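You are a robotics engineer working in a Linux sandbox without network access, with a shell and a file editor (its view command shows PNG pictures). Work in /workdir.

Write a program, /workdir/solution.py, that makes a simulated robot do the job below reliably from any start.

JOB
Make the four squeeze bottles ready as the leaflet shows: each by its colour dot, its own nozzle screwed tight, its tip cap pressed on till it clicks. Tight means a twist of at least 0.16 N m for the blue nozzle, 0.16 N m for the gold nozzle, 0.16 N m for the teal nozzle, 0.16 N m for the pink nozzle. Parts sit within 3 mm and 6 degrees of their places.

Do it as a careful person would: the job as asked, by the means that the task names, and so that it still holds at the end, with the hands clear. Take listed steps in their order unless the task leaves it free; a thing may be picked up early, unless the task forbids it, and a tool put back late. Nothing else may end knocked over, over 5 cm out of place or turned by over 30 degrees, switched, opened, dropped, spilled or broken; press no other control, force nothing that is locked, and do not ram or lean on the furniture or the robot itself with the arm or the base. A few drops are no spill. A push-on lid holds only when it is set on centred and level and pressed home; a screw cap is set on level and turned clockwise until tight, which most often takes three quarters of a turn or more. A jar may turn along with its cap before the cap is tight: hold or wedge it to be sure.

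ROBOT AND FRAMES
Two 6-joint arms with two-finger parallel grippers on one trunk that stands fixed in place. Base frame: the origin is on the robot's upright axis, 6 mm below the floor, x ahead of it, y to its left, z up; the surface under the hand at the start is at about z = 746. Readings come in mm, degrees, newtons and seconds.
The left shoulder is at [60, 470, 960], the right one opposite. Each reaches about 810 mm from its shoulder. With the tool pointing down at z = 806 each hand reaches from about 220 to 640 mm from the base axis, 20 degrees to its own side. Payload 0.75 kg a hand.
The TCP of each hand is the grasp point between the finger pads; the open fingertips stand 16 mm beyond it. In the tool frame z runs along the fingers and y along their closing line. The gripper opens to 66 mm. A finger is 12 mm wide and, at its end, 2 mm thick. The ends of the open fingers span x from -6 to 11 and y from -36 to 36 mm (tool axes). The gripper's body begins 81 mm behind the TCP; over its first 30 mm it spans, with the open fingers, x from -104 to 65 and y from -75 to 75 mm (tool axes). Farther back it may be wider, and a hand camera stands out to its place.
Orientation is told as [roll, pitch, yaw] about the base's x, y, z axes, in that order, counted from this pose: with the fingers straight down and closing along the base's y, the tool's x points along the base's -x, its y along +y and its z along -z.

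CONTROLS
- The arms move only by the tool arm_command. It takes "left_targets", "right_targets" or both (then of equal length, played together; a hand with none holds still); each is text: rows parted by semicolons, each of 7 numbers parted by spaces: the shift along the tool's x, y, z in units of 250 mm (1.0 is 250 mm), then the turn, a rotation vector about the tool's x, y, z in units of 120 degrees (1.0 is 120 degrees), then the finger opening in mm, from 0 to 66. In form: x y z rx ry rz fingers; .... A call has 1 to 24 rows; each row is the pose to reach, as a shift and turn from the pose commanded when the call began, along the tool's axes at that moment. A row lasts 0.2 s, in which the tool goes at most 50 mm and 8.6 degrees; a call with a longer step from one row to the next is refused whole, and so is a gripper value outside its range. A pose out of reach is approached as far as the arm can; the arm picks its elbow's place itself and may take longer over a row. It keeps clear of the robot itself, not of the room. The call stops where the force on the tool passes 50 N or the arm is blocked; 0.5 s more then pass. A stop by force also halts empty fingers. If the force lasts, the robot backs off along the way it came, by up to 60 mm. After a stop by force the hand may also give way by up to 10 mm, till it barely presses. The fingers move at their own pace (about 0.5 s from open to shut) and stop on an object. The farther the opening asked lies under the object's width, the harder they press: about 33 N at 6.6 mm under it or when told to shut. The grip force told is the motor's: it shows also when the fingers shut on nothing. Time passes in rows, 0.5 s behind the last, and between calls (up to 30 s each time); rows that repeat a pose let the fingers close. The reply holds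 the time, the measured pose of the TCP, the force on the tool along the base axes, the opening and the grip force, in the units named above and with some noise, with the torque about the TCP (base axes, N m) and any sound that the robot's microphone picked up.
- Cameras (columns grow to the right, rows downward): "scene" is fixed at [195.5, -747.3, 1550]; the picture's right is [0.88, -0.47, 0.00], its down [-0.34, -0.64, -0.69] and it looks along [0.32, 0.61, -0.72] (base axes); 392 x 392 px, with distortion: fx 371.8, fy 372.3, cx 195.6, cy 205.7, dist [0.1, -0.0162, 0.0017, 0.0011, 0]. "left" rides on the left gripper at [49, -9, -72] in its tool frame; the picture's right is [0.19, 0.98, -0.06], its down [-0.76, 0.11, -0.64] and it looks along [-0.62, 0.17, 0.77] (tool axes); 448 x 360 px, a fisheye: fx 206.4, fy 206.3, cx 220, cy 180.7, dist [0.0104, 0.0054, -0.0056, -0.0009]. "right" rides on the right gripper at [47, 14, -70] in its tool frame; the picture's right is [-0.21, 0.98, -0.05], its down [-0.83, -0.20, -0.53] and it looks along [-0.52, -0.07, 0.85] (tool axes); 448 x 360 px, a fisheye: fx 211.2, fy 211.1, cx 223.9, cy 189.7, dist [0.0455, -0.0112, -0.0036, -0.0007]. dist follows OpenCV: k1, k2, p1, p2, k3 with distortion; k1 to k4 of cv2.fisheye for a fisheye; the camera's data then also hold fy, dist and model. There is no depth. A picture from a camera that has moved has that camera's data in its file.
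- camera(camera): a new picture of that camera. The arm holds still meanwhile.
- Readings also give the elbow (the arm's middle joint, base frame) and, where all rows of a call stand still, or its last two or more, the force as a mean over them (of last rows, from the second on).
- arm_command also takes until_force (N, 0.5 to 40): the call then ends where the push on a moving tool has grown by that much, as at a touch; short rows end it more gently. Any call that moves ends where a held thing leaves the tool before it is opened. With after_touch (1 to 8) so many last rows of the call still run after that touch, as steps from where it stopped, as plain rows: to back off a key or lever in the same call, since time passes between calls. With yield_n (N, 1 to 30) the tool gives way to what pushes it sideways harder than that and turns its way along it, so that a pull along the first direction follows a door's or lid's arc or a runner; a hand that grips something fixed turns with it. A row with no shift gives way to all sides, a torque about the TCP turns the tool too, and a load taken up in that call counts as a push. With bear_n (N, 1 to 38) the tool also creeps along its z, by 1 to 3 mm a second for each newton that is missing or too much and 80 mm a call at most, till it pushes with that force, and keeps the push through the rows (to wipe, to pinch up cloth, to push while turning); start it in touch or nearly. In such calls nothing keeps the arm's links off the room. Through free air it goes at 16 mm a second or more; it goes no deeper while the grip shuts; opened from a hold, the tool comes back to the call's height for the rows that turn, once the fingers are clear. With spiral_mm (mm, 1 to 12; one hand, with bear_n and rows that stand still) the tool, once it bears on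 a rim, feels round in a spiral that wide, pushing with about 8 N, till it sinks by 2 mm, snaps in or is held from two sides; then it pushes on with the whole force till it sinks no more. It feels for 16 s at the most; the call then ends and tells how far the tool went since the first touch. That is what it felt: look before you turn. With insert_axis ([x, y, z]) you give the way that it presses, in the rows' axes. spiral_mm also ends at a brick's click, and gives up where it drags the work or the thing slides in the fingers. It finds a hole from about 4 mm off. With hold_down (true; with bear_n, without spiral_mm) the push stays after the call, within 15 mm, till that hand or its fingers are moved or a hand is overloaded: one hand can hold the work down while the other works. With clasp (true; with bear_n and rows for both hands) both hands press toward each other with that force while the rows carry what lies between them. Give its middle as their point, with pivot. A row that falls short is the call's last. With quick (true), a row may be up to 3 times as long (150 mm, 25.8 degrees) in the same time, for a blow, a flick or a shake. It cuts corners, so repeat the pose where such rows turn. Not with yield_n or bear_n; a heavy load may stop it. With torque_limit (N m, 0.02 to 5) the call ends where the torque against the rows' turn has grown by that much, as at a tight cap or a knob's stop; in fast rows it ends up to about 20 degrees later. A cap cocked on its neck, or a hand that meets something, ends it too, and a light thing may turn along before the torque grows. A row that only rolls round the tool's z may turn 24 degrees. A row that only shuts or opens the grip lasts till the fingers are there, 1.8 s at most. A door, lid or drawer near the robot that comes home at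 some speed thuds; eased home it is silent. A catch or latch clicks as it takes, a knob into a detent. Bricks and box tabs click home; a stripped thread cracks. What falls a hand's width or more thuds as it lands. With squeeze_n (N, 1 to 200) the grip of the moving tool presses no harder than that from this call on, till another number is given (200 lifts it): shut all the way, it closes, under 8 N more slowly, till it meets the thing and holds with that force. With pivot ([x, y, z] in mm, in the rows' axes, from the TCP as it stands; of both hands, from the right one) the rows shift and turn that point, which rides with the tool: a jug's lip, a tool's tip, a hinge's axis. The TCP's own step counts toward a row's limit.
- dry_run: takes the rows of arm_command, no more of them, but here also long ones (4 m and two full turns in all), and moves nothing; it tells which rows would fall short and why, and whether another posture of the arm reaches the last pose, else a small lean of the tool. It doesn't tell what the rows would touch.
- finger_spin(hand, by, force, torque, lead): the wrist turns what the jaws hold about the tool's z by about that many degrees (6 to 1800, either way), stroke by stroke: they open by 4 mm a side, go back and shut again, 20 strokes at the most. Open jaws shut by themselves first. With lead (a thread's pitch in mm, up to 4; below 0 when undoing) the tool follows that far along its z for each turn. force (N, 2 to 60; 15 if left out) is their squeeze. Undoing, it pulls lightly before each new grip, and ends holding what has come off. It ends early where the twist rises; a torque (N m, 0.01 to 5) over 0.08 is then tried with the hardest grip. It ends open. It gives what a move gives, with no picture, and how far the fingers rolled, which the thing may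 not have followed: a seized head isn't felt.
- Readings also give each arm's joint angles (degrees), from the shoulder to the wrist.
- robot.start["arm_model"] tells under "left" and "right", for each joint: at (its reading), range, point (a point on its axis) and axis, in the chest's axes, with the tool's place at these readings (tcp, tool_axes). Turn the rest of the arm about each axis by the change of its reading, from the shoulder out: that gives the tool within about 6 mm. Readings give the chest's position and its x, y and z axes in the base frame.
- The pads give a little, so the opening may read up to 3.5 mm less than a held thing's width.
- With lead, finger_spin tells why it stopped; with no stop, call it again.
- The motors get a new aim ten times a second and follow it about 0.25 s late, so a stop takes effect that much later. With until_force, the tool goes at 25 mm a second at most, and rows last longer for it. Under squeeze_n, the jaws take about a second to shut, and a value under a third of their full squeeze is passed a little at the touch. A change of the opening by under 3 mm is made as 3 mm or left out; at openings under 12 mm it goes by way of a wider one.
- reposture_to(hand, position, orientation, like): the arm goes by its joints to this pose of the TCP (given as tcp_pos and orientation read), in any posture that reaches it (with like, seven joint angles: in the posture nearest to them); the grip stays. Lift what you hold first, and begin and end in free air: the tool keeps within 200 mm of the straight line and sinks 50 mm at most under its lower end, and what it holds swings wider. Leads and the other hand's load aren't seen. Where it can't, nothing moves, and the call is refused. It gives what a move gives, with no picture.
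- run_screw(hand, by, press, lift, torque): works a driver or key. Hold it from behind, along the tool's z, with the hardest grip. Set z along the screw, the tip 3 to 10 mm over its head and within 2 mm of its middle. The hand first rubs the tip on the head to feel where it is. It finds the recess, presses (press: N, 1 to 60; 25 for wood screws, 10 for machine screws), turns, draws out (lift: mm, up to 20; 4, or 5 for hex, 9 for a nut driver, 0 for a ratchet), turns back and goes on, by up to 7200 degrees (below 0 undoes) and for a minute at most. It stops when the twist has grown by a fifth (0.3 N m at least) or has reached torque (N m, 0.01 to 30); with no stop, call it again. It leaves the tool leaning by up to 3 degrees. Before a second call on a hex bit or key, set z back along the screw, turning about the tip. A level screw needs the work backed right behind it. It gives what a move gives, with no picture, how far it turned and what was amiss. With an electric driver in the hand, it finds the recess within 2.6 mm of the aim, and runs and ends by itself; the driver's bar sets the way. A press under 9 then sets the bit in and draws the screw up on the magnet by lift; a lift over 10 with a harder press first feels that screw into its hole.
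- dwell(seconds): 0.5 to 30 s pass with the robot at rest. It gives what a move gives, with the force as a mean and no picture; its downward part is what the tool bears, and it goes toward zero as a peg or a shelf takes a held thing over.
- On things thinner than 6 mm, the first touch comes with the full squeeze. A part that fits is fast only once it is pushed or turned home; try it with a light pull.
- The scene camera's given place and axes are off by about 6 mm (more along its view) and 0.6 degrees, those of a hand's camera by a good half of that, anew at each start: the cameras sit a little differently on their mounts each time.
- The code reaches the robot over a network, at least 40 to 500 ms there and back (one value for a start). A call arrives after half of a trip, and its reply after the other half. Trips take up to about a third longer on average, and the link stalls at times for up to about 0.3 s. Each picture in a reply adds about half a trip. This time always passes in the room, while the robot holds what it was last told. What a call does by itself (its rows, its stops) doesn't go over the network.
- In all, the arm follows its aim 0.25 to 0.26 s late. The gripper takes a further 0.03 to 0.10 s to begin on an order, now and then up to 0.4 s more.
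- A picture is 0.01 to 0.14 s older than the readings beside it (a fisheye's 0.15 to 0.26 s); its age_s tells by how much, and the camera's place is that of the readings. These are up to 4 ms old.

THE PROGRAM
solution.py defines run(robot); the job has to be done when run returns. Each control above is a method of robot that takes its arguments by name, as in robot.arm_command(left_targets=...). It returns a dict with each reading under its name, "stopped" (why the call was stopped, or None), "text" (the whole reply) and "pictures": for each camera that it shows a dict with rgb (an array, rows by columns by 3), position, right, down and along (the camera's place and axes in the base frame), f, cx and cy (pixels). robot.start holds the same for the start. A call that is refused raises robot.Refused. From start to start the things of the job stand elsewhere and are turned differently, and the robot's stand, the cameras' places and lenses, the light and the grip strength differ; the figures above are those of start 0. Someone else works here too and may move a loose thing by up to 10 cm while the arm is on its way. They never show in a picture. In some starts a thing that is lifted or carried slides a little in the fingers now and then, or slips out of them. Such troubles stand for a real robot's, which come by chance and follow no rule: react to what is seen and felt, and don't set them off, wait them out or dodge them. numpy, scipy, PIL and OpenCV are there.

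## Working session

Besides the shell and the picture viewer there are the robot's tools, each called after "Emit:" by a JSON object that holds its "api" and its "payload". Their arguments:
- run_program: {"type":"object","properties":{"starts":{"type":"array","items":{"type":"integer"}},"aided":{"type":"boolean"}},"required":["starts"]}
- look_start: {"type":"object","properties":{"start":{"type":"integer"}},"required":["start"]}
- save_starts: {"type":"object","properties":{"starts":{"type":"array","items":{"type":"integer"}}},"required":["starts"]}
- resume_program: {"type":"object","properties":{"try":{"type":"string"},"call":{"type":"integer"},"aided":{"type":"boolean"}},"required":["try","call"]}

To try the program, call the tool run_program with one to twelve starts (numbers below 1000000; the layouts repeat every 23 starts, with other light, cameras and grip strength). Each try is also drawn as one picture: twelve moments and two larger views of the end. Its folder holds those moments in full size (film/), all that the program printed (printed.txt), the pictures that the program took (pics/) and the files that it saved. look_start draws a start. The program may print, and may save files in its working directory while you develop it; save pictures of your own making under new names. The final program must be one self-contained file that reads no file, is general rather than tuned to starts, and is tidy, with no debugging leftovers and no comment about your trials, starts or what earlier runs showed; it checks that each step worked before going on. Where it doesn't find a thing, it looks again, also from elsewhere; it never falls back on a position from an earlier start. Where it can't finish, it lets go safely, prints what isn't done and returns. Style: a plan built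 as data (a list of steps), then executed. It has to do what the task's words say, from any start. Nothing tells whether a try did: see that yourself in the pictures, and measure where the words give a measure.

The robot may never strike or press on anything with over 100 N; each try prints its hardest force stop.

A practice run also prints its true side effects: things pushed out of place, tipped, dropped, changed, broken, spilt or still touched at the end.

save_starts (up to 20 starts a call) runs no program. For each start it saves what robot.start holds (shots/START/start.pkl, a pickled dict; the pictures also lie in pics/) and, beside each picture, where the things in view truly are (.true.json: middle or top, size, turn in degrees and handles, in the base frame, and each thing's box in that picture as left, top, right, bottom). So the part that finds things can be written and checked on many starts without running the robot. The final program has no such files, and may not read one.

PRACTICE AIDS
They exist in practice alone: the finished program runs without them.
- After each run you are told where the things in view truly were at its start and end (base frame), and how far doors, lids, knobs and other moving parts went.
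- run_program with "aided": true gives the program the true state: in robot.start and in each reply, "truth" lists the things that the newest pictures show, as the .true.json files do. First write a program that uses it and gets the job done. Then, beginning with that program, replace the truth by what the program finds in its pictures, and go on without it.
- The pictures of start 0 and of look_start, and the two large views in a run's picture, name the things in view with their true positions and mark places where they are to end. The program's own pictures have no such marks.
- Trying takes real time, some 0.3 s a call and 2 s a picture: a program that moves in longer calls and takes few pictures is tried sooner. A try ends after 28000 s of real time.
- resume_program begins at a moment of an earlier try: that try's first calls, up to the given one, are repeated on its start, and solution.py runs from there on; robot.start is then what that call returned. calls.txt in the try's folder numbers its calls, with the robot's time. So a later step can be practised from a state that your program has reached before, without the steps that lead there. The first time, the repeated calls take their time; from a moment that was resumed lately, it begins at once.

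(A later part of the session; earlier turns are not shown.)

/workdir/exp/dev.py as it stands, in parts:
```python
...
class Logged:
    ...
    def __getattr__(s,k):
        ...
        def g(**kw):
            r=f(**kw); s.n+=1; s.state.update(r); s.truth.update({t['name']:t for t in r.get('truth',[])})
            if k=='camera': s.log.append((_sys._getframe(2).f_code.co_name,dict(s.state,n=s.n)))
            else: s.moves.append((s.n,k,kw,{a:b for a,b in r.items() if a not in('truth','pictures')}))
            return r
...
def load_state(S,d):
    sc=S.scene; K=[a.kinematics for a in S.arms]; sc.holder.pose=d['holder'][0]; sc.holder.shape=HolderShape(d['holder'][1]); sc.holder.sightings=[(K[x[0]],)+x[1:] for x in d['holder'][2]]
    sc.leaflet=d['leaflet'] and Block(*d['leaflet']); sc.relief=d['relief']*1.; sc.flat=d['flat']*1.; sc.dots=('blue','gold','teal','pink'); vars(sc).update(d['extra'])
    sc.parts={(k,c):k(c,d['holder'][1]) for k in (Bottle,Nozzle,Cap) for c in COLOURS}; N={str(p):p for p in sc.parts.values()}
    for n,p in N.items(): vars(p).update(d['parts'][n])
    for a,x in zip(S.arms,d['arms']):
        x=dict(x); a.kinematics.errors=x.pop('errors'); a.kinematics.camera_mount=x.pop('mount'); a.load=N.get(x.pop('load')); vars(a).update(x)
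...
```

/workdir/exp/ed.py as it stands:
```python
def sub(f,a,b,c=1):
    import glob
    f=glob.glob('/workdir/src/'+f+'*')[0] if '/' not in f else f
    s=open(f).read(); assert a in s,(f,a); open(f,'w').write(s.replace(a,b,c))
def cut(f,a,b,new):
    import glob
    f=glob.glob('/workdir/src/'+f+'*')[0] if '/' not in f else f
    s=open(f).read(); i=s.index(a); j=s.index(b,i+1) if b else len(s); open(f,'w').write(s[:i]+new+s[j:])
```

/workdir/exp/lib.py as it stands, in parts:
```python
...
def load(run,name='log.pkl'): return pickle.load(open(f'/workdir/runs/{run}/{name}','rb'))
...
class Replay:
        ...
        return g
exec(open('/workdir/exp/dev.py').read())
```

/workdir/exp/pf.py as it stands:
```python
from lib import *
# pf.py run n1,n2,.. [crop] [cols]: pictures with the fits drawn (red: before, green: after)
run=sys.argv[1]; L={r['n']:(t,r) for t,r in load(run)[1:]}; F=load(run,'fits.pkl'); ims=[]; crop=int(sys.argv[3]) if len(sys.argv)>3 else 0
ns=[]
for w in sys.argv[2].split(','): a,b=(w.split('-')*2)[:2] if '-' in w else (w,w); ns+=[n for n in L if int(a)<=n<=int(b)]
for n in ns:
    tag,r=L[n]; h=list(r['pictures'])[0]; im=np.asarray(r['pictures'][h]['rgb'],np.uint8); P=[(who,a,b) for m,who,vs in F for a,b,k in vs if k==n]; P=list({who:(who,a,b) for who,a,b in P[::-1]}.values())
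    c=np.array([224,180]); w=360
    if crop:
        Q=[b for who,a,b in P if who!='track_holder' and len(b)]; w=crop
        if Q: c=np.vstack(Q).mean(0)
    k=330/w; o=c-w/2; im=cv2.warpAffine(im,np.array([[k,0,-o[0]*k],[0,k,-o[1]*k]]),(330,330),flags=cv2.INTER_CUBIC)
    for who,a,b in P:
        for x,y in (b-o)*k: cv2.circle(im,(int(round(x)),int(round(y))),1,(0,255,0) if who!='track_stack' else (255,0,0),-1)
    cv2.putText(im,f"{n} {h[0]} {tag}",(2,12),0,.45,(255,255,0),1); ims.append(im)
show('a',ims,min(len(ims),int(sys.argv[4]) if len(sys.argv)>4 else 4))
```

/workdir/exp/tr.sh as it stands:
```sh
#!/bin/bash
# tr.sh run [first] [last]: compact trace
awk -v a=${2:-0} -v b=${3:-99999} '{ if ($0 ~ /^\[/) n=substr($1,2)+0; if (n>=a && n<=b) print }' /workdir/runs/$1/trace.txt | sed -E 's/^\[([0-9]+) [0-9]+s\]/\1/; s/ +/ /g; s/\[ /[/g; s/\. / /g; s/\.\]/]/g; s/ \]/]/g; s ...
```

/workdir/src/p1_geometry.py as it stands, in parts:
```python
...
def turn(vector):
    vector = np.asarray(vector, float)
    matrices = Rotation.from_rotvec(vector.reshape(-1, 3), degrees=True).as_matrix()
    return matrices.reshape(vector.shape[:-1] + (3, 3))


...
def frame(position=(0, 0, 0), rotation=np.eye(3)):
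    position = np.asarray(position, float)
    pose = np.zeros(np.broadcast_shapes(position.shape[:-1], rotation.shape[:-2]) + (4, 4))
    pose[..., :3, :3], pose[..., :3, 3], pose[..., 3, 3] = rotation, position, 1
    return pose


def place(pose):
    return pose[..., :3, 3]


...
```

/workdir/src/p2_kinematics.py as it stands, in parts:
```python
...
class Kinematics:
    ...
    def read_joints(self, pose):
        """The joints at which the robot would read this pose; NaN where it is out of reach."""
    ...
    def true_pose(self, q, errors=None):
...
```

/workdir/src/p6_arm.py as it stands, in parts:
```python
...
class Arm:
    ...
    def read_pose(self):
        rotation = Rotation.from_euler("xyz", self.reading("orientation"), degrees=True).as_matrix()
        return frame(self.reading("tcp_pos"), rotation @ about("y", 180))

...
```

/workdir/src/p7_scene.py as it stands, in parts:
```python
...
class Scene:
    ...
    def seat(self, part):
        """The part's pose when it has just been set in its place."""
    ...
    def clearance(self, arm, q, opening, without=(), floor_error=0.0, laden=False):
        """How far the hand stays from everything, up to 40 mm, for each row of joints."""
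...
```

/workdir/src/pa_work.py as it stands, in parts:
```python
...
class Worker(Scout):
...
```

View /workdir/v/a.png

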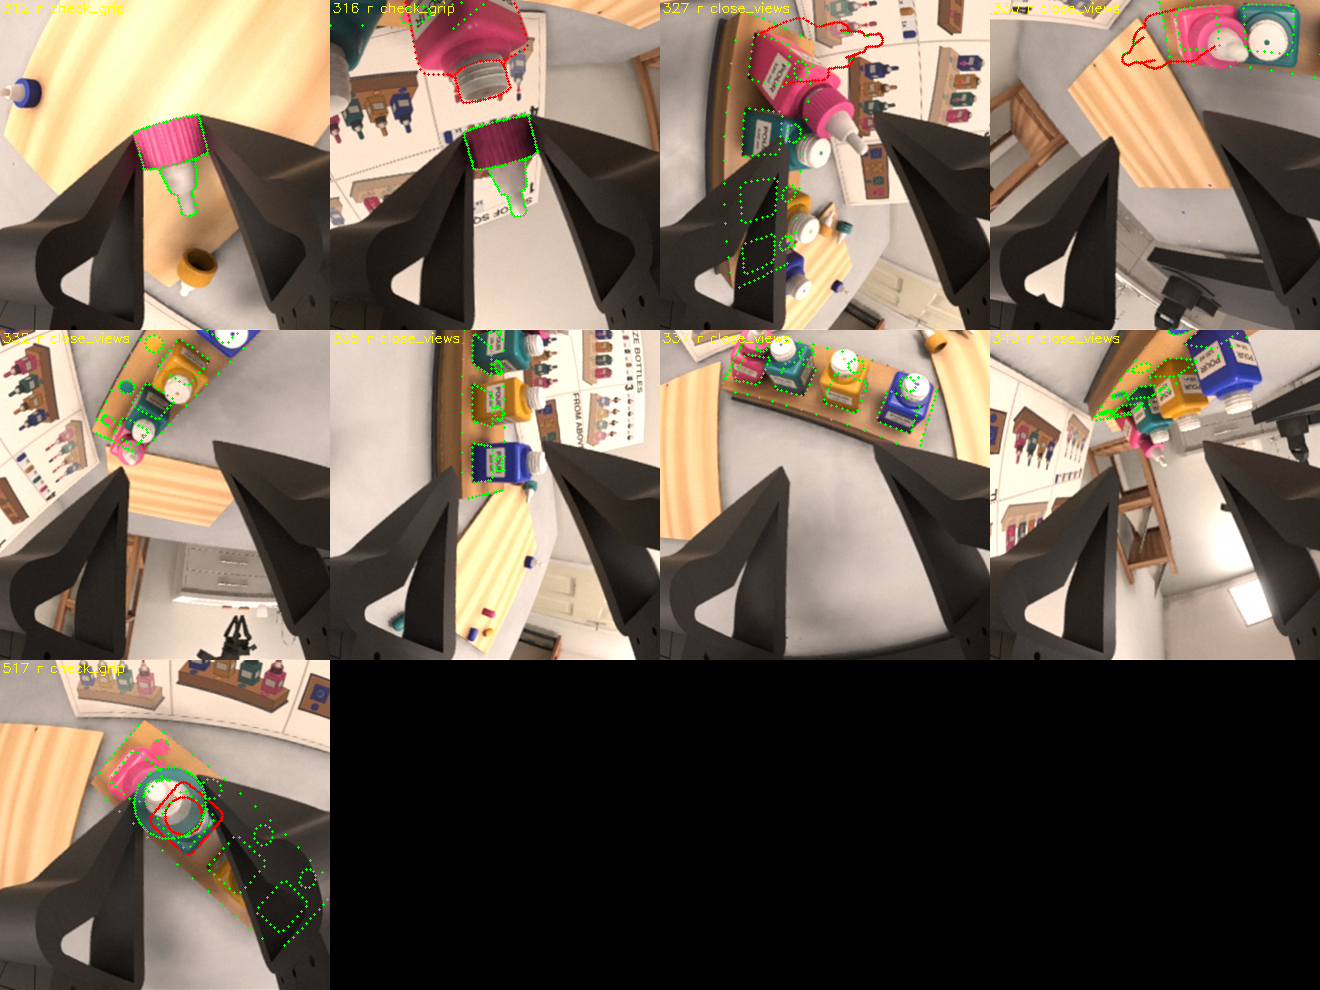

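```bash
cd /workdir && cat > exp/mv.py <<'EOF'
from lib import *
run,a,b=sys.argv[1],int(sys.argv[2]),int(sys.argv[3])
for n,k,kw,r in load(run,'moves.pkl'):
    if a<=n<=b:
        h='left' if 'left_targets' in kw or kw.get('hand')=='left' else 'right'; rows=kw.get(h+'_targets','').split(';')
        print(n,h[0],k[:5],len(rows),rows[-1].split()[-1][:4] if rows[0] else '',{x:y for x,y in kw.items() if x in('squeeze_n','torque_limit')} or '',np.round(r[h+'_tcp_pos'],1),np.round(r[h+'_orientation']),'F',np.round(r[h+'_contact_force']),'w',r[h+'_grip_width'],r[h+'_finger_force'],r['stopped'] or '',r.get('heard') or '')
EOF
python3 exp/mv.py 033_start3 316 330; python3 -c "
import pickle
L=pickle.load(open('runs/033_start3/log.pkl','rb'))
for t,r in L[1:]:
    if 316<=r['n']<=340: print(r['n'],[(x['name'],x['centre'],x['tilt']) for x in r['truth'] if 'pink' in x['name'] and 'cap' not in x['name']])
"
```

```text
317 r arm_c 3 0.00  [614.8  14.1 882.7] [ -9. -60.  31.] F [-2. -2.  2.] w 27.8 31.5  
318 r arm_c 2 0.00  [614.3  14.5 879.3] [ -9. -60.  31.] F [ 0. -0.  2.] w 27.8 31.8  
319 r arm_c 2 0.00  [613.9  14.4 874.7] [ -9. -60.  31.] F [-3. -3.  4.] w 27.8 33.1  
320 r arm_c 2 0.00  [613.5  15.3 873.4] [ -9. -60.  31.] F [3. 4. 3.] w 27.8 32.2  
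321 r arm_c 2 0.00  [612.8  15.2 868.7] [ -8. -60.  31.] F [-10. -10.   4.] w 27.8 31.7  
322 r arm_c 2 0.00  [613.5  15.4 866.1] [ -8. -60.  31.] F [2. 3. 1.] w 27.8 32.9  
323 r arm_c 1 0.00  [612.9  15.  865.2] [ -8. -60.  31.] F [-1. -1. -2.] w 27.8 33.1  
324 r arm_c 2 42.8 {'squeeze_n': 200} [613.8  14.3 865.3] [ -9. -60.  31.] F [ 8.  8. -2.] w 42.9 0.0  
325 r arm_c 7 42.8  [613.4  14.3 908.7] [ -8. -60.  31.] F [-0.  0. -5.] w 42.9 0.2  
326 r arm_c 20 42.8  [554.8 -15.3 898. ] [ 51.  -3. -86.] F [ 5.  5. -2.] w 42.9 0.0  
328 r arm_c 24 42.8  [567.9 -19.6 923.4] [-16. -32.  54.] F [-8. -9. -0.] w 42.9 0.1  
329 r arm_c 17 42.8  [575.4  -6.8 931.9] [-37.   5. 153.] F [11.  8.  3.] w 42.9 0.0  
316 [('pink squeeze bottle', [629.0, 7.0, 807.0], 0), ('pink nozzle', [630.0, 7.0, 892.0], 1)]
327 [('pink squeeze bottle', [619.0, -8.0, 819.0], 33), ('pink nozzle', [599.0, -36.0, 871.0], 33)]
330 [('pink squeeze bottle', [619.0, -8.0, 819.0], 33), ('pink nozzle', [599.0, -36.0, 871.0], 33)]
332 [('pink squeeze bottle', [619.0, -8.0, 819.0], 33), ('pink nozzle', [599.0, -36.0, 871.0], 33)]
335 [('pink squeeze bottle', [619.0, -8.0, 819.0], 33), ('pink nozzle', [599.0, -36.0, 871.0], 33)]
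337 [('pink squeeze bottle', [619.0, -8.0, 819.0], 33), ('pink nozzle', [599.0, -36.0, 871.0], 33)]
340 [('pink squeeze bottle', [619.0, -8.0, 819.0], 33), ('pink nozzle', [599.0, -36.0, 871.0], 33)]
```

```bash
cd /workdir && cat >> exp/lib.py <<'EOF'
def scout(run,n,at=None):
    """Worker with the state of checkpoint n and the readings of call at."""
    R=Replay(run); S=Worker(R); load_state(S,load(run,f'state{n}.pkl')); set_at(S,R,at or n); return S,R
def set_at(S,R,at):
    st=dict(R.start)
    for k in sorted(R.R):
        if k<=at: st.update(R.R[k][1])
    for a in S.arms: a.reply=st
def rows_of(R,n,run):
    kw=[m[2] for m in load(run,'moves.pkl') if m[0]==n][0]; h='left' if 'left_targets' in kw else 'right'
    r=np.array([x.split() for x in kw[h+'_targets'].split(';')],float); return frame(250*r[:,:3],turn(120*r[:,3:6]))
EOF
cat > /tmp/t.py <<'EOF'
import sys; sys.path.insert(0,'/workdir/exp')
from lib import *
run='033_start3'; S,R=scout(run,297,325); sc=S.scene; a=S.arms[1]; p=sc.parts[Nozzle,'pink']; p.pose=sc.seat(p); p.seated=True
T=a.read_pose@rows_of(R,326,run); q=a.kinematics.read_joints(T); c=sc.clearance(a,q,43)
print(place(p.pose),p.top)
for x,y in zip(q,c): print(x.round(),place(a.kinematics.true_pose(x)).round(),y.round())
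print(R.R[325][1]['t'],R.R[326][1]['t'],R.R[326][1]['right_joint angles'],R.R[325][1]['right_joint angles'])
EOF
python3 /tmp/t.py
```

```text
[624.14   7.46 858.29] 35.191165996543106
[ 47.  57.  47. -52.  29.  57.] [616.   5. 898.] 13.0
[ 47.  54.  47. -52.  29.  57.] [618.   6. 940.] 36.0
[ 47.  51.  47. -52.  29.  57.] [618.   6. 978.] 40.0
[ 48.  53.  48. -52.  30.  64.] [612.   5. 936.] 31.0
[ 48.  53.  48. -52.  32.  71.] [608.   3. 930.] 25.0
[ 48.  53.  49. -52.  33.  78.] [605.   1. 924.] 22.0
[ 49.  53.  49. -52.  35.  85.] [601.  -0. 918.] 23.0
[ 49.  54.  49. -52.  36.  92.] [596.  -2. 913.] 24.0
[ 50.  54.  50. -52.  38.  99.] [592.  -5. 907.] 21.0
[ 50.  54.  50. -52.  39. 106.] [588.  -7. 902.] 19.0
[ 50.  54.  50. -52.  41. 113.] [583.  -9. 897.] 18.0
[ 51.  54.  51. -52.  42. 120.] [579. -11. 892.] 15.0
[ 51.  54.  51. -52.  44. 127.] [574. -14. 887.] 11.0
[ 52.  54.  52. -52.  45. 134.] [570. -16. 882.] 13.0
[ 52.  54.  52. -51.  47. 141.] [565. -19. 877.] 13.0
[ 52.  54.  52. -51.  48. 148.] [560. -22. 873.] 14.0
[ 53.  54.  53. -51.  50. 155.] [555. -24. 869.] 16.0
[ 53.  54.  53. -51.  51. 162.] [550. -27. 865.] 15.0
[ 53.  53.  53. -51.  51. 162.] [554. -25. 882.] 23.0
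[ 53.  53.  53. -51.  51. 162.] [554. -25. 882.] 23.0
654.7 659.7 [53.0, 52.0, 0.0, 52.4, -51.3, 51.0, 161.8] [47.2, 56.5, 0.0, 46.8, -52.3, 29.1, 57.2]
```

```bash
cd /workdir && exp/tr.sh 033_start6 | grep -v "fit check_grip\|fit track_holder\|press\|check_grip" | cut -c1-130 | awk 'NR>38' | head -120
```

```text
270 mount blue bottle
277 inspect -> [1 -1 0] l0/0
277 pick_up L blue bottle pitch0/w37 [484 239 813] t0
280 fit reach_over q0.71/145 [0.2 0 -0.1 0.2 0.1 -0.1]
283 close_on -> w-0.8 [0.6 0.2 -0.7 -0.1 0.3 0.1]
285 set_in_place L [420 56 814] t0
299 lower -> 0.38 [0 -0.4 0.4 0 0 -0.1]
306 fit track_stack q0.60/193 [0.6 0.5 -0.8 0 0 0.6]
306 fit review q0.60/193 [0 0 0 0 0 0.5]
306 review -> 1 ('[0 0 -1] l0/0', False, ([0.5, 0.2, -0.4]))
306 mount pink nozzle
315 find pink nozzle 
330 inspect -> [-2 -1 -2] l90/90
330 pick_up R pink nozzle pitch-50/w28 [608 -429 764] t41
334 fit reach_over q0.75/102 [0 0.4 0.2 0 -0.1 0.3]
337 close_on -> w-1.5 [0.5 -0.1 0 -0.1 0 0]
339 set_in_place R [604 10 842] t50
343 fit track_stack q0.62/19 [-0.2 -0.3 -0.1]
348 lower -> 6.86 [0.3 1.3 6.9 0.6 -0.2 0.2]
350 fit track_stack q0.56/18 [-1.6 -0.5 -0.3]
355 lower -> 6.87 [-0.2 1 6.9 0.3 -0.4 0.3]
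360 lower -> 6.63 [1 -0.6 6.6 0.3 0.2 -0.4]
362 fit track_stack q0.70/18 [-0.6 2.1 0.4]
366 lower -> 10.1 [1.4 -0.5 10.1 0.2 -0.5 -0.1]
371 lower -> 6.6 [0.2 0 6.6 0 -0.4 0.1]
376 lower -> 6.79 [1.8 -1.1 6.8 0.2 -0.3 0.1]
378 fit track_stack q0.72/20 [-0.4 1.2 0.2]
383 lower -> 6.55 [0 1.1 6.5 0.3 -0.3 0.3]
388 lower -> 6.86 [0.5 1.5 6.9 0.5 -0.6 0]
393 lower -> 6.75 [2.9 -1.6 6.7 0.1 -0.7 0.1]
395 fit track_stack q0.74/19 [0.2 2 0.5]
400 lower -> 5.96 [-0.3 0.9 6 0.2 -0.2 0.1]
404 lower -> 10.4 [3 -2 10.4 0 -0.8 -0.2]
409 lower -> 6.02 [1 0.3 6 0.2 -0.2 -0.3]
411 fit track_stack q0.75/19 [-0.6 1.9 0.4]
415 lower -> 12 [-1.8 4.3 12 0.6 -0.4 0.4]
419 lower -> 11.9 [0.8 2.4 11.9 0.6 -0.6 -0.2]
423 lower -> 12.1 [1.3 2.4 12.1 1 -0.3 -0.2]
425 fit track_stack q0.62/32 [2.7 -5.1 -0.9]
429 lower -> 10.7 [0.8 1.1 10.7 0.7 -0.3 -0.2]
433 lower -> 10.5 [1.2 0.8 10.5 0.8 -0.1 -0.5]
437 lower -> 10.5 [0.6 0.9 10.5 0.5 -0.3 -0.1]
439 fit track_stack q0.44/27 [0.2 -1 -0.2]
443 lower -> 10.7 [1.3 0.9 10.7 0.4 -0.5 -0.1]
Setback: the pink nozzle does not go in
443 recover
445 find_holder
455 put_down R [340 -221 758] t36
465 lower -> 1.91 [1.5 0.6 1.9 0.3 -0.3 0.1]
468 mount pink nozzle
475 inspect -> [-2 2 -2] l114/114
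475 pick_up R pink nozzle pitch-70/w28 [339 -229 756] t45
479 fit reach_over q0.68/105 [0.3 0 0 -0.3 0.1 -0.6]
482 close_on -> w-1.8 [-0.4 -0.5 -1.4 -0.1 -0.1 0]
484 set_in_place R [605 13 841] t70
489 fit track_stack q0.52/46 [1.2 1.2 0.6]
493 lower -> 10.4 [0.8 0.5 10.4 0.5 -0.3 -0.1]
495 fit track_stack q0.60/37 [-0.6 0 -0.1]
499 lower -> 10.8 [0.6 0.5 10.8 0.4 -0.1 -0.1]
503 lower -> 10.3 [1 0.6 10.3 0.4 -0.3 -0.1]
505 fit track_stack q0.52/46 [-0.5 0 0]
509 lower -> 10.8 [1.1 0.2 10.8 0.4 0 0]
515 lower -> 3.6 [0.4 -0.1 3.6 0.2 0 -0.2]
521 lower -> 3.94 [1.5 0 3.9 0.2 -0.3 -0.2]
523 fit track_stack q0.25/50 [-1 -1.6 -0.8]
529 lower -> 3.88 [-0.1 1.1 3.9 0.4 -0.1 0.3]
535 lower -> 4.56 [-0.7 2.6 4.6 0.6 -0.3 0]
541 lower -> 4.01 [2.7 -1.1 4 0.2 -0.6 -0.3]
543 fit track_stack q0.25/52 [-0.4 0.5 0.1]
549 lower -> 3.7 [-1 2.1 3.7 0.4 -0.1 0.2]
555 lower -> 4.12 [1.4 -0.3 4.1 -0.1 -0.6 0.2]
561 lower -> 4.04 [0.8 0.7 4 0.3 -0.4 0.1]
563 fit track_stack q0.19/49 [-0.3 -1.8 -0.8]
569 lower -> 3.95 [0.2 1 3.9 0.3 -0.1 0]
575 lower -> 3.68 [1.9 -0.6 3.7 0.2 -0.4 0]
581 lower -> 3.63 [-1.4 2.3 3.6 0.5 0 0.1]
583 fit track_stack q0.23/52 [-1.3 0 -0.2]
589 lower -> 3.91 [2 -0.9 3.9 0.2 -0.4 -0.1]
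595 lower -> 4.03 [0.1 1.5 4 0.6 -0.1 -0.1]
601 lower -> 4.47 [1.1 -0.1 4.5 0.5 -0.1 -0.4]
603 fit track_stack q0.24/53 [-1.4 -0.2 -0.3]
609 lower -> 4.13 [1.3 0.1 4.1 0.4 -0.2 -0.2]
Setback: the pink nozzle does not go in
609 recover
611 find_holder
621 put_down R [337 -218 755] t17
631 lower -> 2.29 [1.7 1.6 2.3 0.4 -0.3 -0.4]
634 mount pink nozzle
641 inspect -> [0 2 -2] l90/90
641 pick_up R pink nozzle pitch-60/w28 [343 -216 761] t31
645 fit reach_over q0.57/105 [0.1 -0.2 -0.2 0.1 0 0]
648 close_on -> w-1.8 [0.2 -0.6 -1.1 0 0 -0.1]
650 set_in_place R [605 12 842] t60
655 fit track_stack q0.25/46 [-0.4 4.4 1.2]
659 lower -> 29.1 [3.2 3.9 29.1 2.1 -0.8 -0.6]
661 fit track_stack q0.21/43 [1.6 3.1 1.1]
665 lower -> 28 [1.6 4.3 28 2 -0.7 -0.5]
669 lower -> 26.4 [4.8 1 26.4 1.7 -0.6 -0.7]
671 fit track_stack q0.21/45 [2.4 3.1 1.1]
675 lower -> 24.6 [2.7 1.9 24.6 1.4 -1 -0.4]
679 lower -> 21.7 [3.8 1.1 21.7 1.3 -0.7 -0.7]
683 lower -> 21.7 [4.1 0.1 21.7 1.6 -0.5 -0.6]
685 fit track_stack q0.13/43 [0 -0.5 -0.2]
689 lower -> 26.8 [2.2 4.4 26.8 1.9 -0.8 -0.7]
693 lower -> 27.2 [1.3 6.2 27.2 1.6 -1.3 -0.1]
697 lower -> 27 [5.8 0 27 1.7 -0.9 -0.9]
699 fit track_stack q0.26/35 [-2.9 1.9 0.4]
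Setback: stopped in row 6 (right hand): the force on the tool passed its limit at 50 N (the readings are from after the stop); the
702 recover
705 find_holder
706 HEARD thud [10 2.8 -1.9]
718 put_down R [333 -207 750] t50
728 lower -> 2.19 [-13.5 -3.1 2.2 1.1 1.7 3.1]
731 mount teal nozzle
738 find blue nozzle 
747 find teal tip cap 
755 inspect -> [0 -2 -2] l90/93
755 pick_up R teal nozzle pitch-40/w28 [623 -372 764] t50
758 fit reach_over q0.63/98 [-0.9 0 -0.3 -0.1 -0.1 -0.1]
761 close_on -> w-0.9 [0.6 0 0.2 0.2 -0.1 -0.3]
```

```bash
cd /workdir && cat > exp/tt.py <<'EOF'
import pickle,sys
# tt.py run a b word: changes of the truth between pictures
L=pickle.load(open(f'/workdir/runs/{sys.argv[1]}/log.pkl','rb')); last={}
for t,r in L:
    o=[]
    for x in r['truth']:
        s=([int(v) for v in x['centre']],int(x['tilt']))
        if any(w in x['name'] for w in sys.argv[4].split(',')) and last.get(x['name'])!=s and int(sys.argv[2])<=r.get('n',0)<=int(sys.argv[3]): o.append('%s %s t%d y%d'%(x['name'].replace('squeeze ',''),*s,x['yaw'])); last[x['name']]=s
    if o: print(r.get('n'),'; '.join(o))
EOF
python3 exp/tt.py 033_start6 335 530 "pink n,pink sq,holder,teal sq"; python3 exp/pf.py 033_start6 343,350,362,378,411,425,489,505 0 4
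```

```text
339 bottle holder [517, 30, 752] t0 y-12; teal bottle [549, 31, 791] t0 y-101; pink bottle [612, 18, 791] t0 y-102; pink nozzle [604, -429, 796] t90 y116
343 pink nozzle [613, 21, 865] t3 y-116
350 pink bottle [610, 19, 791] t2 y-102; pink nozzle [611, 21, 852] t2 y-116
362 pink bottle [611, 19, 799] t1 y-101; pink nozzle [611, 20, 860] t1 y-116
378 pink bottle [610, 20, 802] t3 y-102; pink nozzle [611, 22, 863] t3 y-116
395 bottle holder [517, 31, 752] t0 y-12; teal bottle [549, 32, 791] t0 y-101; pink bottle [611, 21, 802] t2 y-102; pink nozzle [610, 23, 863] t2 y-116
411 pink bottle [610, 22, 804] t2 y-101; pink nozzle [610, 25, 865] t2 y-116
425 pink bottle [612, 20, 791] t0 y-101; pink nozzle [608, 30, 867] t1 y-116
439 pink nozzle [611, 20, 867] t0 y-116
445 pink nozzle [610, 19, 904] t1 y-116
449 pink nozzle [320, -471, 1024] t53 y25
460 pink nozzle [349, -227, 781] t89 y-163
470 pink nozzle [348, -235, 743] t114 y-114
484 pink nozzle [348, -236, 789] t114 y-112
489 pink nozzle [612, 22, 868] t1 y-69
495 pink nozzle [612, 22, 861] t1 y-69
505 pink bottle [612, 21, 791] t0 y-101; pink nozzle [612, 22, 865] t0 y-69
523 pink bottle [611, 21, 805] t1 y-101; pink nozzle [611, 22, 865] t1 y-71
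```

View /workdir/v/a.png

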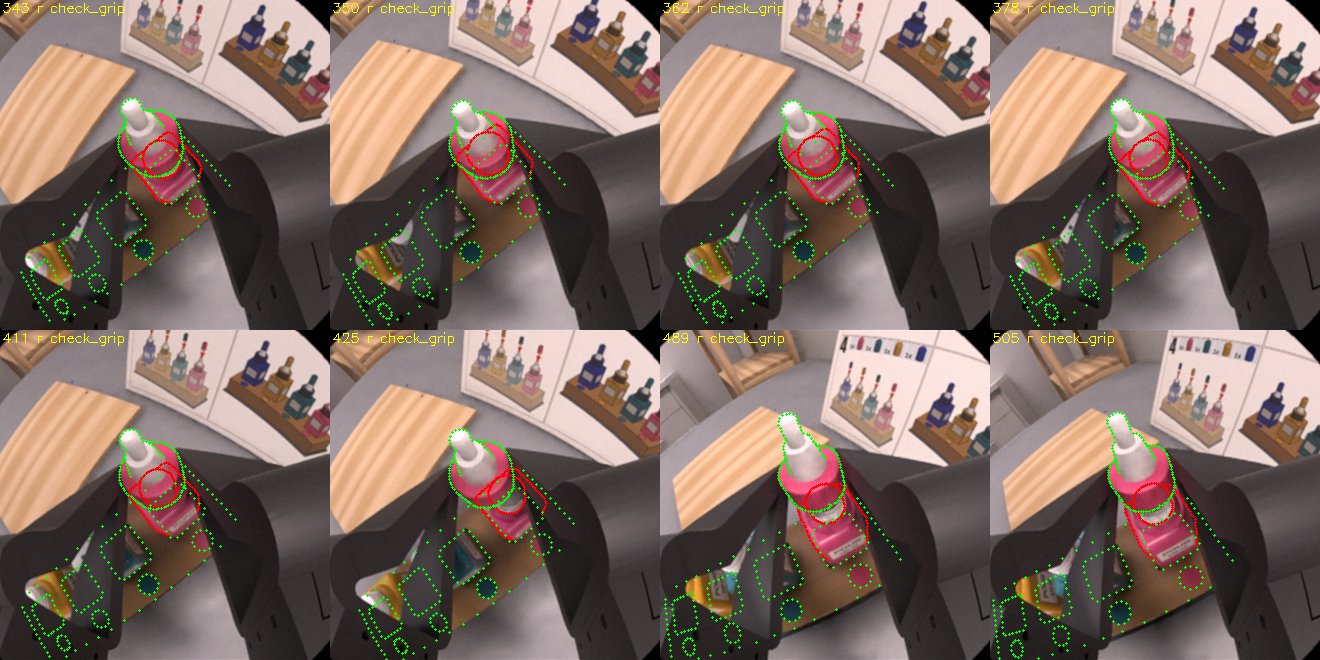

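```bash
cd /workdir && python3 exp/mv.py 033_start6 340 362;  exp/tr.sh 033_start6 337 350; python3 - <<'EOF'
import pickle
for n in (306,443,468):
    d=pickle.load(open(f'/workdir/runs/033_start6/state{n}.pkl','rb'))
    a=d['arms'][1]; print(n,a['sag'].round(2),a['dead_band'].round(2), d['parts']['pink bottle']['pose'][:3,3].round(1),d['holder'][0][:3,3].round(1),d['holder'][1])
EOF
```

```text
340 r arm_c 24 0.00  [ 666.3 -178.   897.3] [ 47.  14. -61.] F [-12.  -5.   3.] w 26.9 33.3  
341 r arm_c 18 0.00  [605.8  10.9 862.2] [  -1.   52. -132.] F [-11.  -9.   3.] w 26.9 33.5  
342 r arm_c 2 0.00  [607.   12.7 866.1] [  -0.   52. -132.] F [ 1.  1. -3.] w 26.9 33.3  
344 r arm_c 3 0.00  [606.7  12.1 861.6] [   0.   53. -132.] F [ 6.  4. -0.] w 26.9 32.9  
345 r arm_c 2 0.00  [606.4  12.2 858.2] [   0.   53. -131.] F [2. 1. 4.] w 26.9 32.7  
346 r arm_c 2 0.00  [606.5  12.2 853.2] [   0.   53. -132.] F [-12.  -9.   3.] w 26.9 32.7  
347 r arm_c 2 0.00  [607.   12.9 852.9] [   0.   54. -132.] F [2. 0. 6.] w 26.9 32.6  
348 r arm_c 3 0.00  [607.3  12.9 852.9] [   0.   54. -132.] F [-0. -2.  6.] w 26.9 32.3  
349 r arm_c 3 0.00  [605.2  12.3 853.7] [   0.   52. -132.] F [ 5.  5. -8.] w 26.9 33.0  
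351 r arm_c 4 0.00  [606.3  11.6 853.2] [  -0.   53. -132.] F [16. 12. -5.] w 26.9 32.6  
352 r arm_c 3 0.00  [607.   12.3 855.8] [  -0.   53. -132.] F [-5. -3. -6.] w 26.9 33.0  
353 r arm_c 2 0.00  [607.5  11.7 853.3] [  -0.   53. -132.] F [-4. -3.  3.] w 26.9 32.6  
354 r arm_c 2 0.00  [607.4  12.3 852.7] [   0.   54. -132.] F [3. 2. 5.] w 26.9 32.8  
355 r arm_c 3 0.00  [607.6  12.7 852.9] [   0.   54. -132.] F [-8. -5.  4.] w 26.9 33.0  
356 r arm_c 4 0.00  [603.9  10.8 854.1] [   1.   53. -131.] F [17. 12. -9.] w 26.9 33.3  
357 r arm_c 2 0.00  [604.3  11.2 854.6] [   0.   54. -132.] F [16. 10. -7.] w 26.9 32.8  
358 r arm_c 2 0.00  [604.2  11.2 854.1] [   0.   54. -132.] F [12.  8. -4.] w 26.9 32.9  
359 r arm_c 2 0.00  [604.   11.4 852.9] [   0.   54. -132.] F [-11.  -8.   3.] w 26.9 32.9  
360 r arm_c 3 0.00  [604.8  11.2 852.7] [  -0.   54. -133.] F [-12. -10.   6.] w 26.9 32.9  
361 r arm_c 3 0.00  [605.   11.8 861.2] [  -0.   53. -132.] F [ 1.  0. -8.] w 26.9 33.4  
337 close_on -> w-1.5 [0.5 -0.1 0 -0.1 0 0]
339 fit check_grip q0.56/61 [0.3 0 0.6 0.3 -0.4 -0.6]
339 check_grip -> [-1 -1 -2] l90/90
339 set_in_place R [604 10 842] t50
343 fit check_grip q0.36/62 [0.2 -0.2 -0.1 -0.1 0.8 0]
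343 check_grip -> [-1 -3 3] l1/3
343 fit track_holder q0.71/24 [0 0.6 0.1 0 0 0.2]
343 fit track_stack q0.62/19 [-0.2 -0.3 -0.1]
348 lower -> 6.86 [0.3 1.3 6.9 0.6 -0.2 0.2]
350 fit check_grip q0.39/61 [-0.4 -0.8 -0.3 -0.6 0.2 0]
350 check_grip -> [-1 -3 3] l1/2
350 fit track_holder q0.69/20 [-0.4 -0.3 0 0 0 -0.1]
350 fit track_stack q0.56/18 [-1.6 -0.5 -0.3]
306 [ 0.08  0.95  0.41 -0.04 -0.06  0.02] [0.12 1.05 0.38 0.22 0.17 0.16] [608.3  15.8 782.6] [513.2  27.6 773.8] 0.9562564554499033
443 [ 0.01  1.78  0.45  0.17 -0.07 -0.35] [0.16 1.55 0.39 0.11 0.27 0.2 ] [608.2  16.3 782.8] [513.2  27.6 773.8] 0.9562564554499033
468 [-0.02  1.44  0.27 -0.03 -0.18 -0.19] [0.15 1.31 0.45 0.15 0.34 0.21] [608.5  17.9 782.8] [513.5  28.5 773.8] 0.9562564554499033
```

```bash
cd /workdir && for s in 0 1 2 3 4 6; do echo "== $s"; exp/tr.sh 033_start$s | grep "pick_up\|check_grip\|lower\|Setback\|find " | sed -E 's/^([0-9]+) pick_up (.) (.)[a-z]* ([a-z ]*) pitch([-0-9]*).*/\n\1 \2 \3\4 p\5/; s/^[0-9]+ fit check_grip q0(...).*/q\1/; s/^[0-9]+ check_grip -> (\[.*\]).*/\1/; s/^[0-9]+ lower -> ([-0-9.]{1,4}).*/L\1/' | tr '\n' '|' | sed 's/||/\n/g; s/|/ /g' | cut -c1-200; echo; done; for s in 0 1 2 4; do exp/tr.sh 033_start$s | sed -n '/tighten/,$p' | grep "tighten\|turn\|review ->\|Setback\|track_stack" | cut -c1-100; done
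```

```text
== 0
 123 L pbottle p10 q.60 [-3 2 -1] q.60 [-2 -1 0] L2.87
153 R pbottle p40 q.47 [-2 -2 0] q.44 [0 0 1] L26.5 q.43 [2 0 1] L28.8 L2.51
211 L tbottle p40 q.53 [-3 3 -2] q.55 [-3 -2 -2] L0.89
243 R tbottle p-20 q.69 [-4 -3 -1] q.68 [-2 1 -1] L0.67
282 L gbottle p50 q.47 [-1 1 0] q.58 [-2 -1 -2] L1.28
314 R gbottle p10 q.48 [-2 -2 0] q.60 [0 0 -1] L0.92
351 L bbottle p10 q.54 [-4 2 -2] q.56 [-3 -1 -1] L0.69
377 R bbottle p60 q.60 [-4 -2 0] q.55 [-1 -1 0] L0.17
418 R pnozzle p70 q.62 [2 0 -2] q.54 [-1 0 1] L0.41 

== 1
 124 L pbottle p30 q.53 [-3 1 3] q.47 [1 1 1] L1.43
159 L tbottle p10 q.41 [-3 0 2] q.45 [0 1 2] L1.54
195 L gbottle p0 q.45 [-1 -1 1] q.55 [1 0 1] L0.50
228 L bbottle p0 q.58 [-1 -1 0] q.48 [-1 0 0] L-0.6
263 R pnozzle p-50 q.50 [4 3 0] q.46 [3 -2 0] L1.47
291 L pnozzle p-70 q.40 [1 -2 -1] q.49 [-1 1 1] L-0.3 

== 2
 122 L tbottle p65 q.35 [3 -2 2] q.20 [1 -1 0] L1.58
151 R tbottle p20 q.40 [2 -2 1] q.35 [0 -1 0] L1.1
187 L pbottle p20 q.55 [-1 1 0] q.47 [0 1 -1] L0.67
225 L gbottle p0 q.50 [-3 0 1] q.54 [-1 -1 1] L3.42
252 R gbottle p10 q.44 [-2 0 0] q.52 [0 1 0] L24.6 q.53 [0 0 1] L0.8
297 L bbottle p0 q.38 [-1 -1 -1] q.50 [0 -2 0] L2.33
326 R bbottle p0 q.58 [0 -1 -1] q.50 [1 -1 -2] L-0.3
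362 R tnozzle p-60 q.51 [3 1 0] q.49 [1 0 1] L2.18 Setback: the teal nozzle has not come tight 

== 3
 124 L pbottle p50 q.43 [1 1 -1] q.48 [0 2 -1] L-0.0
165 L tbottle p80 q.36 [-1 1 -2] q.38 [-1 2 -3] L-1.1
201 L gbottle p60 q.57 [-1 1 -2] q.48 [1 0 1] L0.13
237 L bbottle p40 q.45 [-1 2 -2] q.48 [-1 1 -1] L1.06
266 R bbottle p10 q.48 [1 0 -1] q.49 [0 0 -1] L-0.1
303 R pnozzle p60 q.52 [1 2 0] q.41 [-1 0 -1] L-0.9 Setback: the pink nozzle has not stayed in its place 346 find pink nozzle  Setback: the pink nozzle is not to be seen 423 find pink nozzle  Setback:
500 R tnozzle p-40 q.81 [1 1 0] q.74 [1 1 -1] L21.9 q.76 [-1 -1 -1] L18.5 L17.3 q.69 [-5 -8 -1] L17.5 L17.1 L16.7 q.62 [-1 -9 -1] L16.9 L16.5 L16.3 q.62 [0 -10 -1] L16 L15.7 L15.4 q.72 [1 -10 -2] Setb

== 4
 123 L pbottle p-45 q.56 [4 0 2] q.50 [-1 -4 2] L2.4
165 L tbottle p40 q.39 [1 1 -1] q.43 [-1 0 0] L1.28
201 L gbottle p20 q.54 [-1 2 2] q.56 [-2 0 2] L2.3
239 L bbottle p0 q.49 [2 3 2] q.42 [-1 1 1] L1.8 281 find pink nozzle 
296 R pnozzle p-80 q.63 [-1 1 0] q.58 [0 4 -1] L0.41 Setback: there is no way to get the pink nozzle to its place 342 find pink nozzle 
357 L pnozzle p-80 q.39 [-3 2 -2] q.52 [-2 -2 3] L0.89 

== 6
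121 find pink bottle 
138 L pbottle p0 q.26 [1 -1 0] q.54 [1 1 1] L1.73
169 L pbottle p50 q.52 [2 1 -1] q.49 [0 0 -1] L-0.6
205 L tbottle p40 q.55 [3 0 -1] q.42 [1 0 -2] L0.54
241 L gbottle p20 q.43 [2 0 0] q.42 [-1 0 1] L-0.8
277 L bbottle p0 q.52 [1 0 0] q.35 [0 0 0] L0.38 315 find pink nozzle 
330 R pnozzle p-50 q.56 [-1 -1 -2] q.36 [-1 -3 3] L6.86 q.39 [-1 -3 3] L6.87 L6.63 q.39 [-1 -3 3] L10.1 L6.6 L6.79 q.39 [-1 -2 3] L6.55 L6.86 L6.75 q.45 [0 -2 3] L5.96 L10.4 L6.02 q.45 [-1 -3 3] L12 L
475 R pnozzle p-70 q.40 [-2 2 -1] q.55 [0 -1 1] L10.4 q.59 [1 -1 1] L10.8 L10.3 q.60 [1 -1 2] L10.8 L3.6 L3.94 q.43 [1 -1 2] L3.88 L4.56 L4.01 q.41 [0 -1 1] L3.7 L4.12 L4.04 q.42 [0 -1 1] L3.95 L3.68 
641 R pnozzle p-60 q.41 [-1 2 -1] q.47 [1 0 1] L29.1 q.45 [0 0 1] L28 L26.4 q.42 [1 2 -1] L24.6 L21.7 L21.7 q.17 [1 1 0] L26.8 L27.2 L27 q.33 [1 2 -2] Setback: stopped in row 6 (right hand): the force
755 R tnozzle p-40 q.13 [5 1 4] q.19 [5 -7 -2] L10.5 q.21 [6 -9 -2] L10 L10 q.17 [6 -8 -3] L9.93 L9.62 L9.74 q.20 [6 -9 -3] L8.82 L9.17 L8.48 q.21 [-411 -384 128] L7.59 L7.83 L7.87 q.19 [-419 -375 128
1065 R gnozzle p-70 q.40 [-1 -2 0] q.71 [0 -1 1] L8.5 q.72 [1 -1 2] L2.24 

446 tighten pink nozzle
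450 fit track_stack q0.55/117 [0.1 0.1 0.2]
456 turn 0.08 [-2 6 0 0 0 -80] Mz 0.18 
466 turn 0.08 [-2 8 0 1 0 -80] Mz 0.13 
471 turn 0.08 [-2 8 0 0 1 -80] Mz 0.12 
477 turn 0.08 [-3 7 0 0 0 -80] Mz 0.14 
483 turn 0.08 [-2 7 0 0 0 -80] Mz 0.15 
491 turn 0.08 [-1 7 0 0 0 -80] Mz 0.13 
497 turn 0.08 [-2 7 0 0 0 -81] Mz 0.16 
502 turn 0.08 [-2 6 0 0 0 -80] Mz 0.11 
513 turn 0.08 [-1 8 0 0 0 -80] Mz 0.11 
521 turn 0.08 [-2 8 0 0 0 -79] Mz 0.21 
529 turn 0.08 [-4 2 0 0 0 -29] Mz -0.05 stopped in row 7 (
540 turn 0.22 [-1 -1 4 -1 0 -5] Mz -0.09 stopped in row 5 (
547 fit track_stack q0.62/226 [0.2 0.6 -1.1 0 0 0.4]
547 review -> 1 ('[0 0 -1] l0/0', True, ([0 , 0 , -5.9]))
321 tighten pink nozzle
325 fit track_stack q0.44/107 [0.7 -0.4 0.6]
330 turn 0.08 [2 4 0 0 0 -65] Mz 0.0 stopped in row 11 
339 turn 0.22 [0 2 0 0 0 -30] Mz 0.08 
350 turn 0.08 [3 3 -1 0 0 -90] Mz 0.08 
360 turn 0.08 [3 4 -1 0 0 -89] Mz 0.11 
365 turn 0.08 [2 3 -1 0 0 -90] Mz 0.11 
371 turn 0.08 [2 4 0 0 0 -90] Mz 0.15 
376 turn 0.08 [3 3 -1 0 0 -90] Mz 0.07 
381 turn 0.08 [3 4 -1 0 0 -90] Mz 0.14 
387 turn 0.08 [0 3 -1 0 0 -34] Mz -0.01 stopped in row 6 (
396 turn 0.22 [0 1 0 0 0 -29] Mz 0.27 
401 turn 0.08 [0 1 4 -1 0 -4] Mz -0.14 stopped in row 3 (
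407 turn 0.22 [0 0 0 -1 0 -5] Mz -0.04 stopped in row 4 (
414 fit track_stack q0.49/209 [1.1 -1.7 2 0 0.1 -0.9]
414 review -> 1 ('[1 1 1] l0/0', True, ([-0.8, 0 , -5.8]))
396 tighten teal nozzle
399 fit track_stack q0.53/112 [0.1 -0.4 -0.3]
404 turn 0.08 [-2 3 -1 0 0 -120] Mz 0.12 
413 turn 0.08 [-3 3 -1 0 0 -119] Mz 0.1 
423 turn 0.08 [-2 2 -1 0 0 -120] Mz 0.12 
431 turn 0.08 [-3 2 -1 0 0 -120] Mz 0.09 
438 turn 0.08 [-3 2 -1 0 0 -120] Mz 0.13 
448 turn 0.08 [-5 2 0 0 0 -120] Mz 0.18 
455 turn 0.08 [-2 1 0 0 0 -23] Mz -0.09 stopped in row 5 (
462 turn 0.22 [-1 1 0 0 0 -29] Mz 0.23 
467 turn 0.08 [-2 2 0 0 0 -72] Mz -0.11 stopped in row 14 
477 turn 0.22 [-1 0 0 0 0 -29] Mz 0.25 
483 turn 0.08 [-1 1 -1 0 0 -70] Mz -0.1 stopped in row 13 
494 turn 0.22 [-1 1 0 0 0 -29] Mz 0.29 
501 turn 0.08 [-2 3 -1 0 0 -120] Mz 0.2 
508 fit track_stack q0.52/219 [-0.2 -0.2 0.2 0.1 0 -3.4]
508 review -> 1 ('[0 0 0] l0/0', False, ([0.2, 0.2, -4.2]))
Setback: the teal nozzle has not come tight
387 tighten pink nozzle
390 fit track_stack q0.66/122 [0 0.8 -0.4]
397 turn 0.08 [0 3 0 0 0 -30] Mz 0.06 
403 turn 0.08 [1 2 0 0 0 -30] Mz 0.09 
414 turn 0.08 [1 2 0 0 0 -30] Mz 0.09 
424 turn 0.08 [1 2 0 0 0 -30] Mz 0.07 
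432 turn 0.08 [2 2 -2 0 -1 -30] Mz 0.13 
438 turn 0.08 [1 2 0 0 0 -30] Mz 0.05 
443 turn 0.08 [2 2 0 0 0 -30] Mz 0.09 
448 turn 0.08 [1 2 0 0 0 -30] Mz 0.09 
453 turn 0.08 [1 2 0 0 0 -30] Mz 0.11 
458 turn 0.08 [1 2 0 0 0 -30] Mz 0.08 
464 turn 0.08 [2 2 0 0 0 -30] Mz 0.1 
469 turn 0.08 [1 2 0 0 0 -30] Mz 0.07 
474 turn 0.08 [2 2 0 0 0 -30] Mz 0.09 
479 turn 0.08 [2 2 0 0 0 -30] Mz 0.1 
484 turn 0.08 [2 2 0 0 0 -30] Mz 0.06 
492 turn 0.08 [3 1 0 0 0 -30] Mz 0.06 
497 turn 0.08 [2 2 -1 0 0 -30] Mz 0.1 
505 turn 0.08 [2 2 0 0 0 -30] Mz 0.07 
512 turn 0.08 [2 2 0 0 0 -30] Mz 0.09 
522 turn 0.08 [2 2 0 0 0 -30] Mz 0.07 
527 turn 0.08 [0 1 5 0 0 -3] Mz -0.17 stopped in row 3 (
533 turn 0.22 [1 3 0 0 0 -30] Mz 0.07 
538 turn 0.08 [3 2 0 0 0 -30] Mz 0.09 
543 turn 0.08 [0 2 1 0 0 -19] Mz 0.0 stopped in row 4 (
555 turn 0.22 [1 0 -3 -1 0 -24] Mz -0.05 stopped in row 14 
562 fit track_stack q0.42/218 [0.1 -1.4 1.6 0 0 -0.8]
562 review -> 1 ('[-2 -1 2] l0/0', True, ([-0.5, -0.2, -5.2]))
```

```bash
cd /workdir && cat > /tmp/e.py <<'EOF'
exec(open('/workdir/exp/ed.py').read())
sub('/workdir/exp/dev.py',"{a:b for a,b in r.items() if a not in('truth','pictures')}","dict({a:b for a,b in r.items() if a not in('truth','pictures')},tr={t['name']:(*t['centre'],t['tilt'],t['yaw']) for t in r.get('truth',[])})")
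EOF
python3 /tmp/e.py; cat > solution.py <<'EOF'
import pickle,numpy as np
def run(robot):
    M={m[0]:m for m in pickle.load(open('/workdir/runs/033_start3/moves.pkl','rb'))}
    def p(r): print(r['right_tcp_pos'],[(t['centre'],t['tilt']) for t in r['truth'] if t['name'] in('pink nozzle','pink squeeze bottle')])
    p(robot.start)
    for n in (324,325,326): p(robot.arm_command(**M[n][2]))
EOF
```

```text
(no output)
```

Emit:
{"api": "resume_program", "payload": {"try": "033_start3", "call": 323, "aided": true}}

```text
start 3: the program ran to its end; ended at 660 s after 3 calls; force stops 0; side effects: none; picture: runs/034_start3/film.png
truly, at the start (base frame, mm): squeeze bottle holder middle [579.0, -78.0, 766.0], turned 54.0 degrees; blue squeeze bottle middle [662.0, 145.0, 803.0], turned 145.0 degrees; gold squeeze bottle middle [590.0, 325.0, 803.0], turned -117.0 degrees; teal squeeze bottle middle [428.0, 199.0, 803.0], turned 102.0 degrees; pink squeeze bottle middle [514.0, 183.0, 803.0], turned -111.0 degrees; blue nozzle middle [570.0, -472.0, 776.0], turned 134.0 degrees; gold nozzle middle [621.0, -242.0, 769.0], turned 10.0 degrees; teal nozzle middle [639.0, -310.0, 769.0], turned -142.0 degrees; pink nozzle middle [534.0, -304.0, 769.0], turned 47.0 degrees; blue tip cap middle [365.0, -363.0, 761.0], turned -72.0 degrees; gold tip cap middle [383.0, -416.0, 761.0], turned -148.0 degrees; teal tip cap middle [336.0, -221.0, 752.0], turned -30.0 degrees; pink tip cap middle [410.0, -376.0, 765.0], turned -54.0 degrees; nozzle board middle [503.0, -364.0, 750.0], turned -95.0 degrees; bottle board middle [576.0, 228.0, 750.0], turned -101.0 degrees
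truly, at the end (base frame, mm): squeeze bottle holder middle [578.0, -78.0, 766.0], turned 55.0 degrees; blue squeeze bottle middle [515.0, -154.0, 807.0], turned 145.0 degrees; gold squeeze bottle middle [552.0, -101.0, 807.0], turned 145.0 degrees; teal squeeze bottle middle [590.0, -49.0, 808.0], turned 55.0 degrees; pink squeeze bottle middle [619.0, -8.0, 819.0], turned -35.0 degrees; blue nozzle middle [570.0, -472.0, 776.0], turned 134.0 degrees; gold nozzle middle [621.0, -244.0, 769.0], turned -75.0 degrees; teal nozzle middle [641.0, -311.0, 769.0], turned -55.0 degrees; pink nozzle middle [599.0, -36.0, 871.0], turned -152.0 degrees; blue tip cap middle [365.0, -365.0, 761.0], turned -76.0 degrees; gold tip cap middle [382.0, -416.0, 761.0], turned -151.0 degrees; teal tip cap middle [336.0, -221.0, 752.0], turned -30.0 degrees; pink tip cap middle [410.0, -376.0, 765.0], turned -54.0 degrees; bottle rack leaflet middle [803.0, -92.0, 878.0], turned -95.0 degrees; bottle board middle [576.0, 228.0, 750.0], turned -101.0 degrees; nozzle board middle [503.0, -364.0, 750.0], turned -95.0 degrees
[612.9, 15.2, 865.2] [([628.0, 7.0, 808.0], 1), ([629.0, 8.0, 870.0], 1)]
[613.9, 14.4, 865.4] [([628.0, 10.0, 809.0], 4), ([628.0, 14.0, 871.0], 4)]
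[613.2, 14.2, 908.7] [([619.0, -9.0, 819.0], 34), ([600.0, -37.0, 871.0], 34)]
[554.5, -15.5, 900.2] [([619.0, -8.0, 819.0], 33), ([599.0, -36.0, 871.0], 33)]
```

```bash
cd /workdir && cat > solution.py <<'EOF'
import pickle,numpy as np,cv2
def run(robot):
    ims=[]
    def p(r): print(r['right_tcp_pos'],r['right_grip_width'],r['right_finger_force'],[(t['centre'],t['tilt']) for t in r['truth'] if t['name'] in('pink nozzle','pink squeeze bottle','teal squeeze bottle')])
    def pic(): ims.append(np.asarray(robot.camera(camera='right')['pictures']['right']['rgb'],np.uint8))
    pic()
    for w in (33,38,43,52,66): p(robot.arm_command(right_targets=f'0 0 0 0 0 0 {w}; 0 0 0 0 0 0 {w}',squeeze_n=200)); pic()
    cv2.imwrite('m.png',np.vstack([np.hstack(ims[:3]),np.hstack(ims[3:])])[:,:,::-1])
EOF
```

```text
(no output)
```

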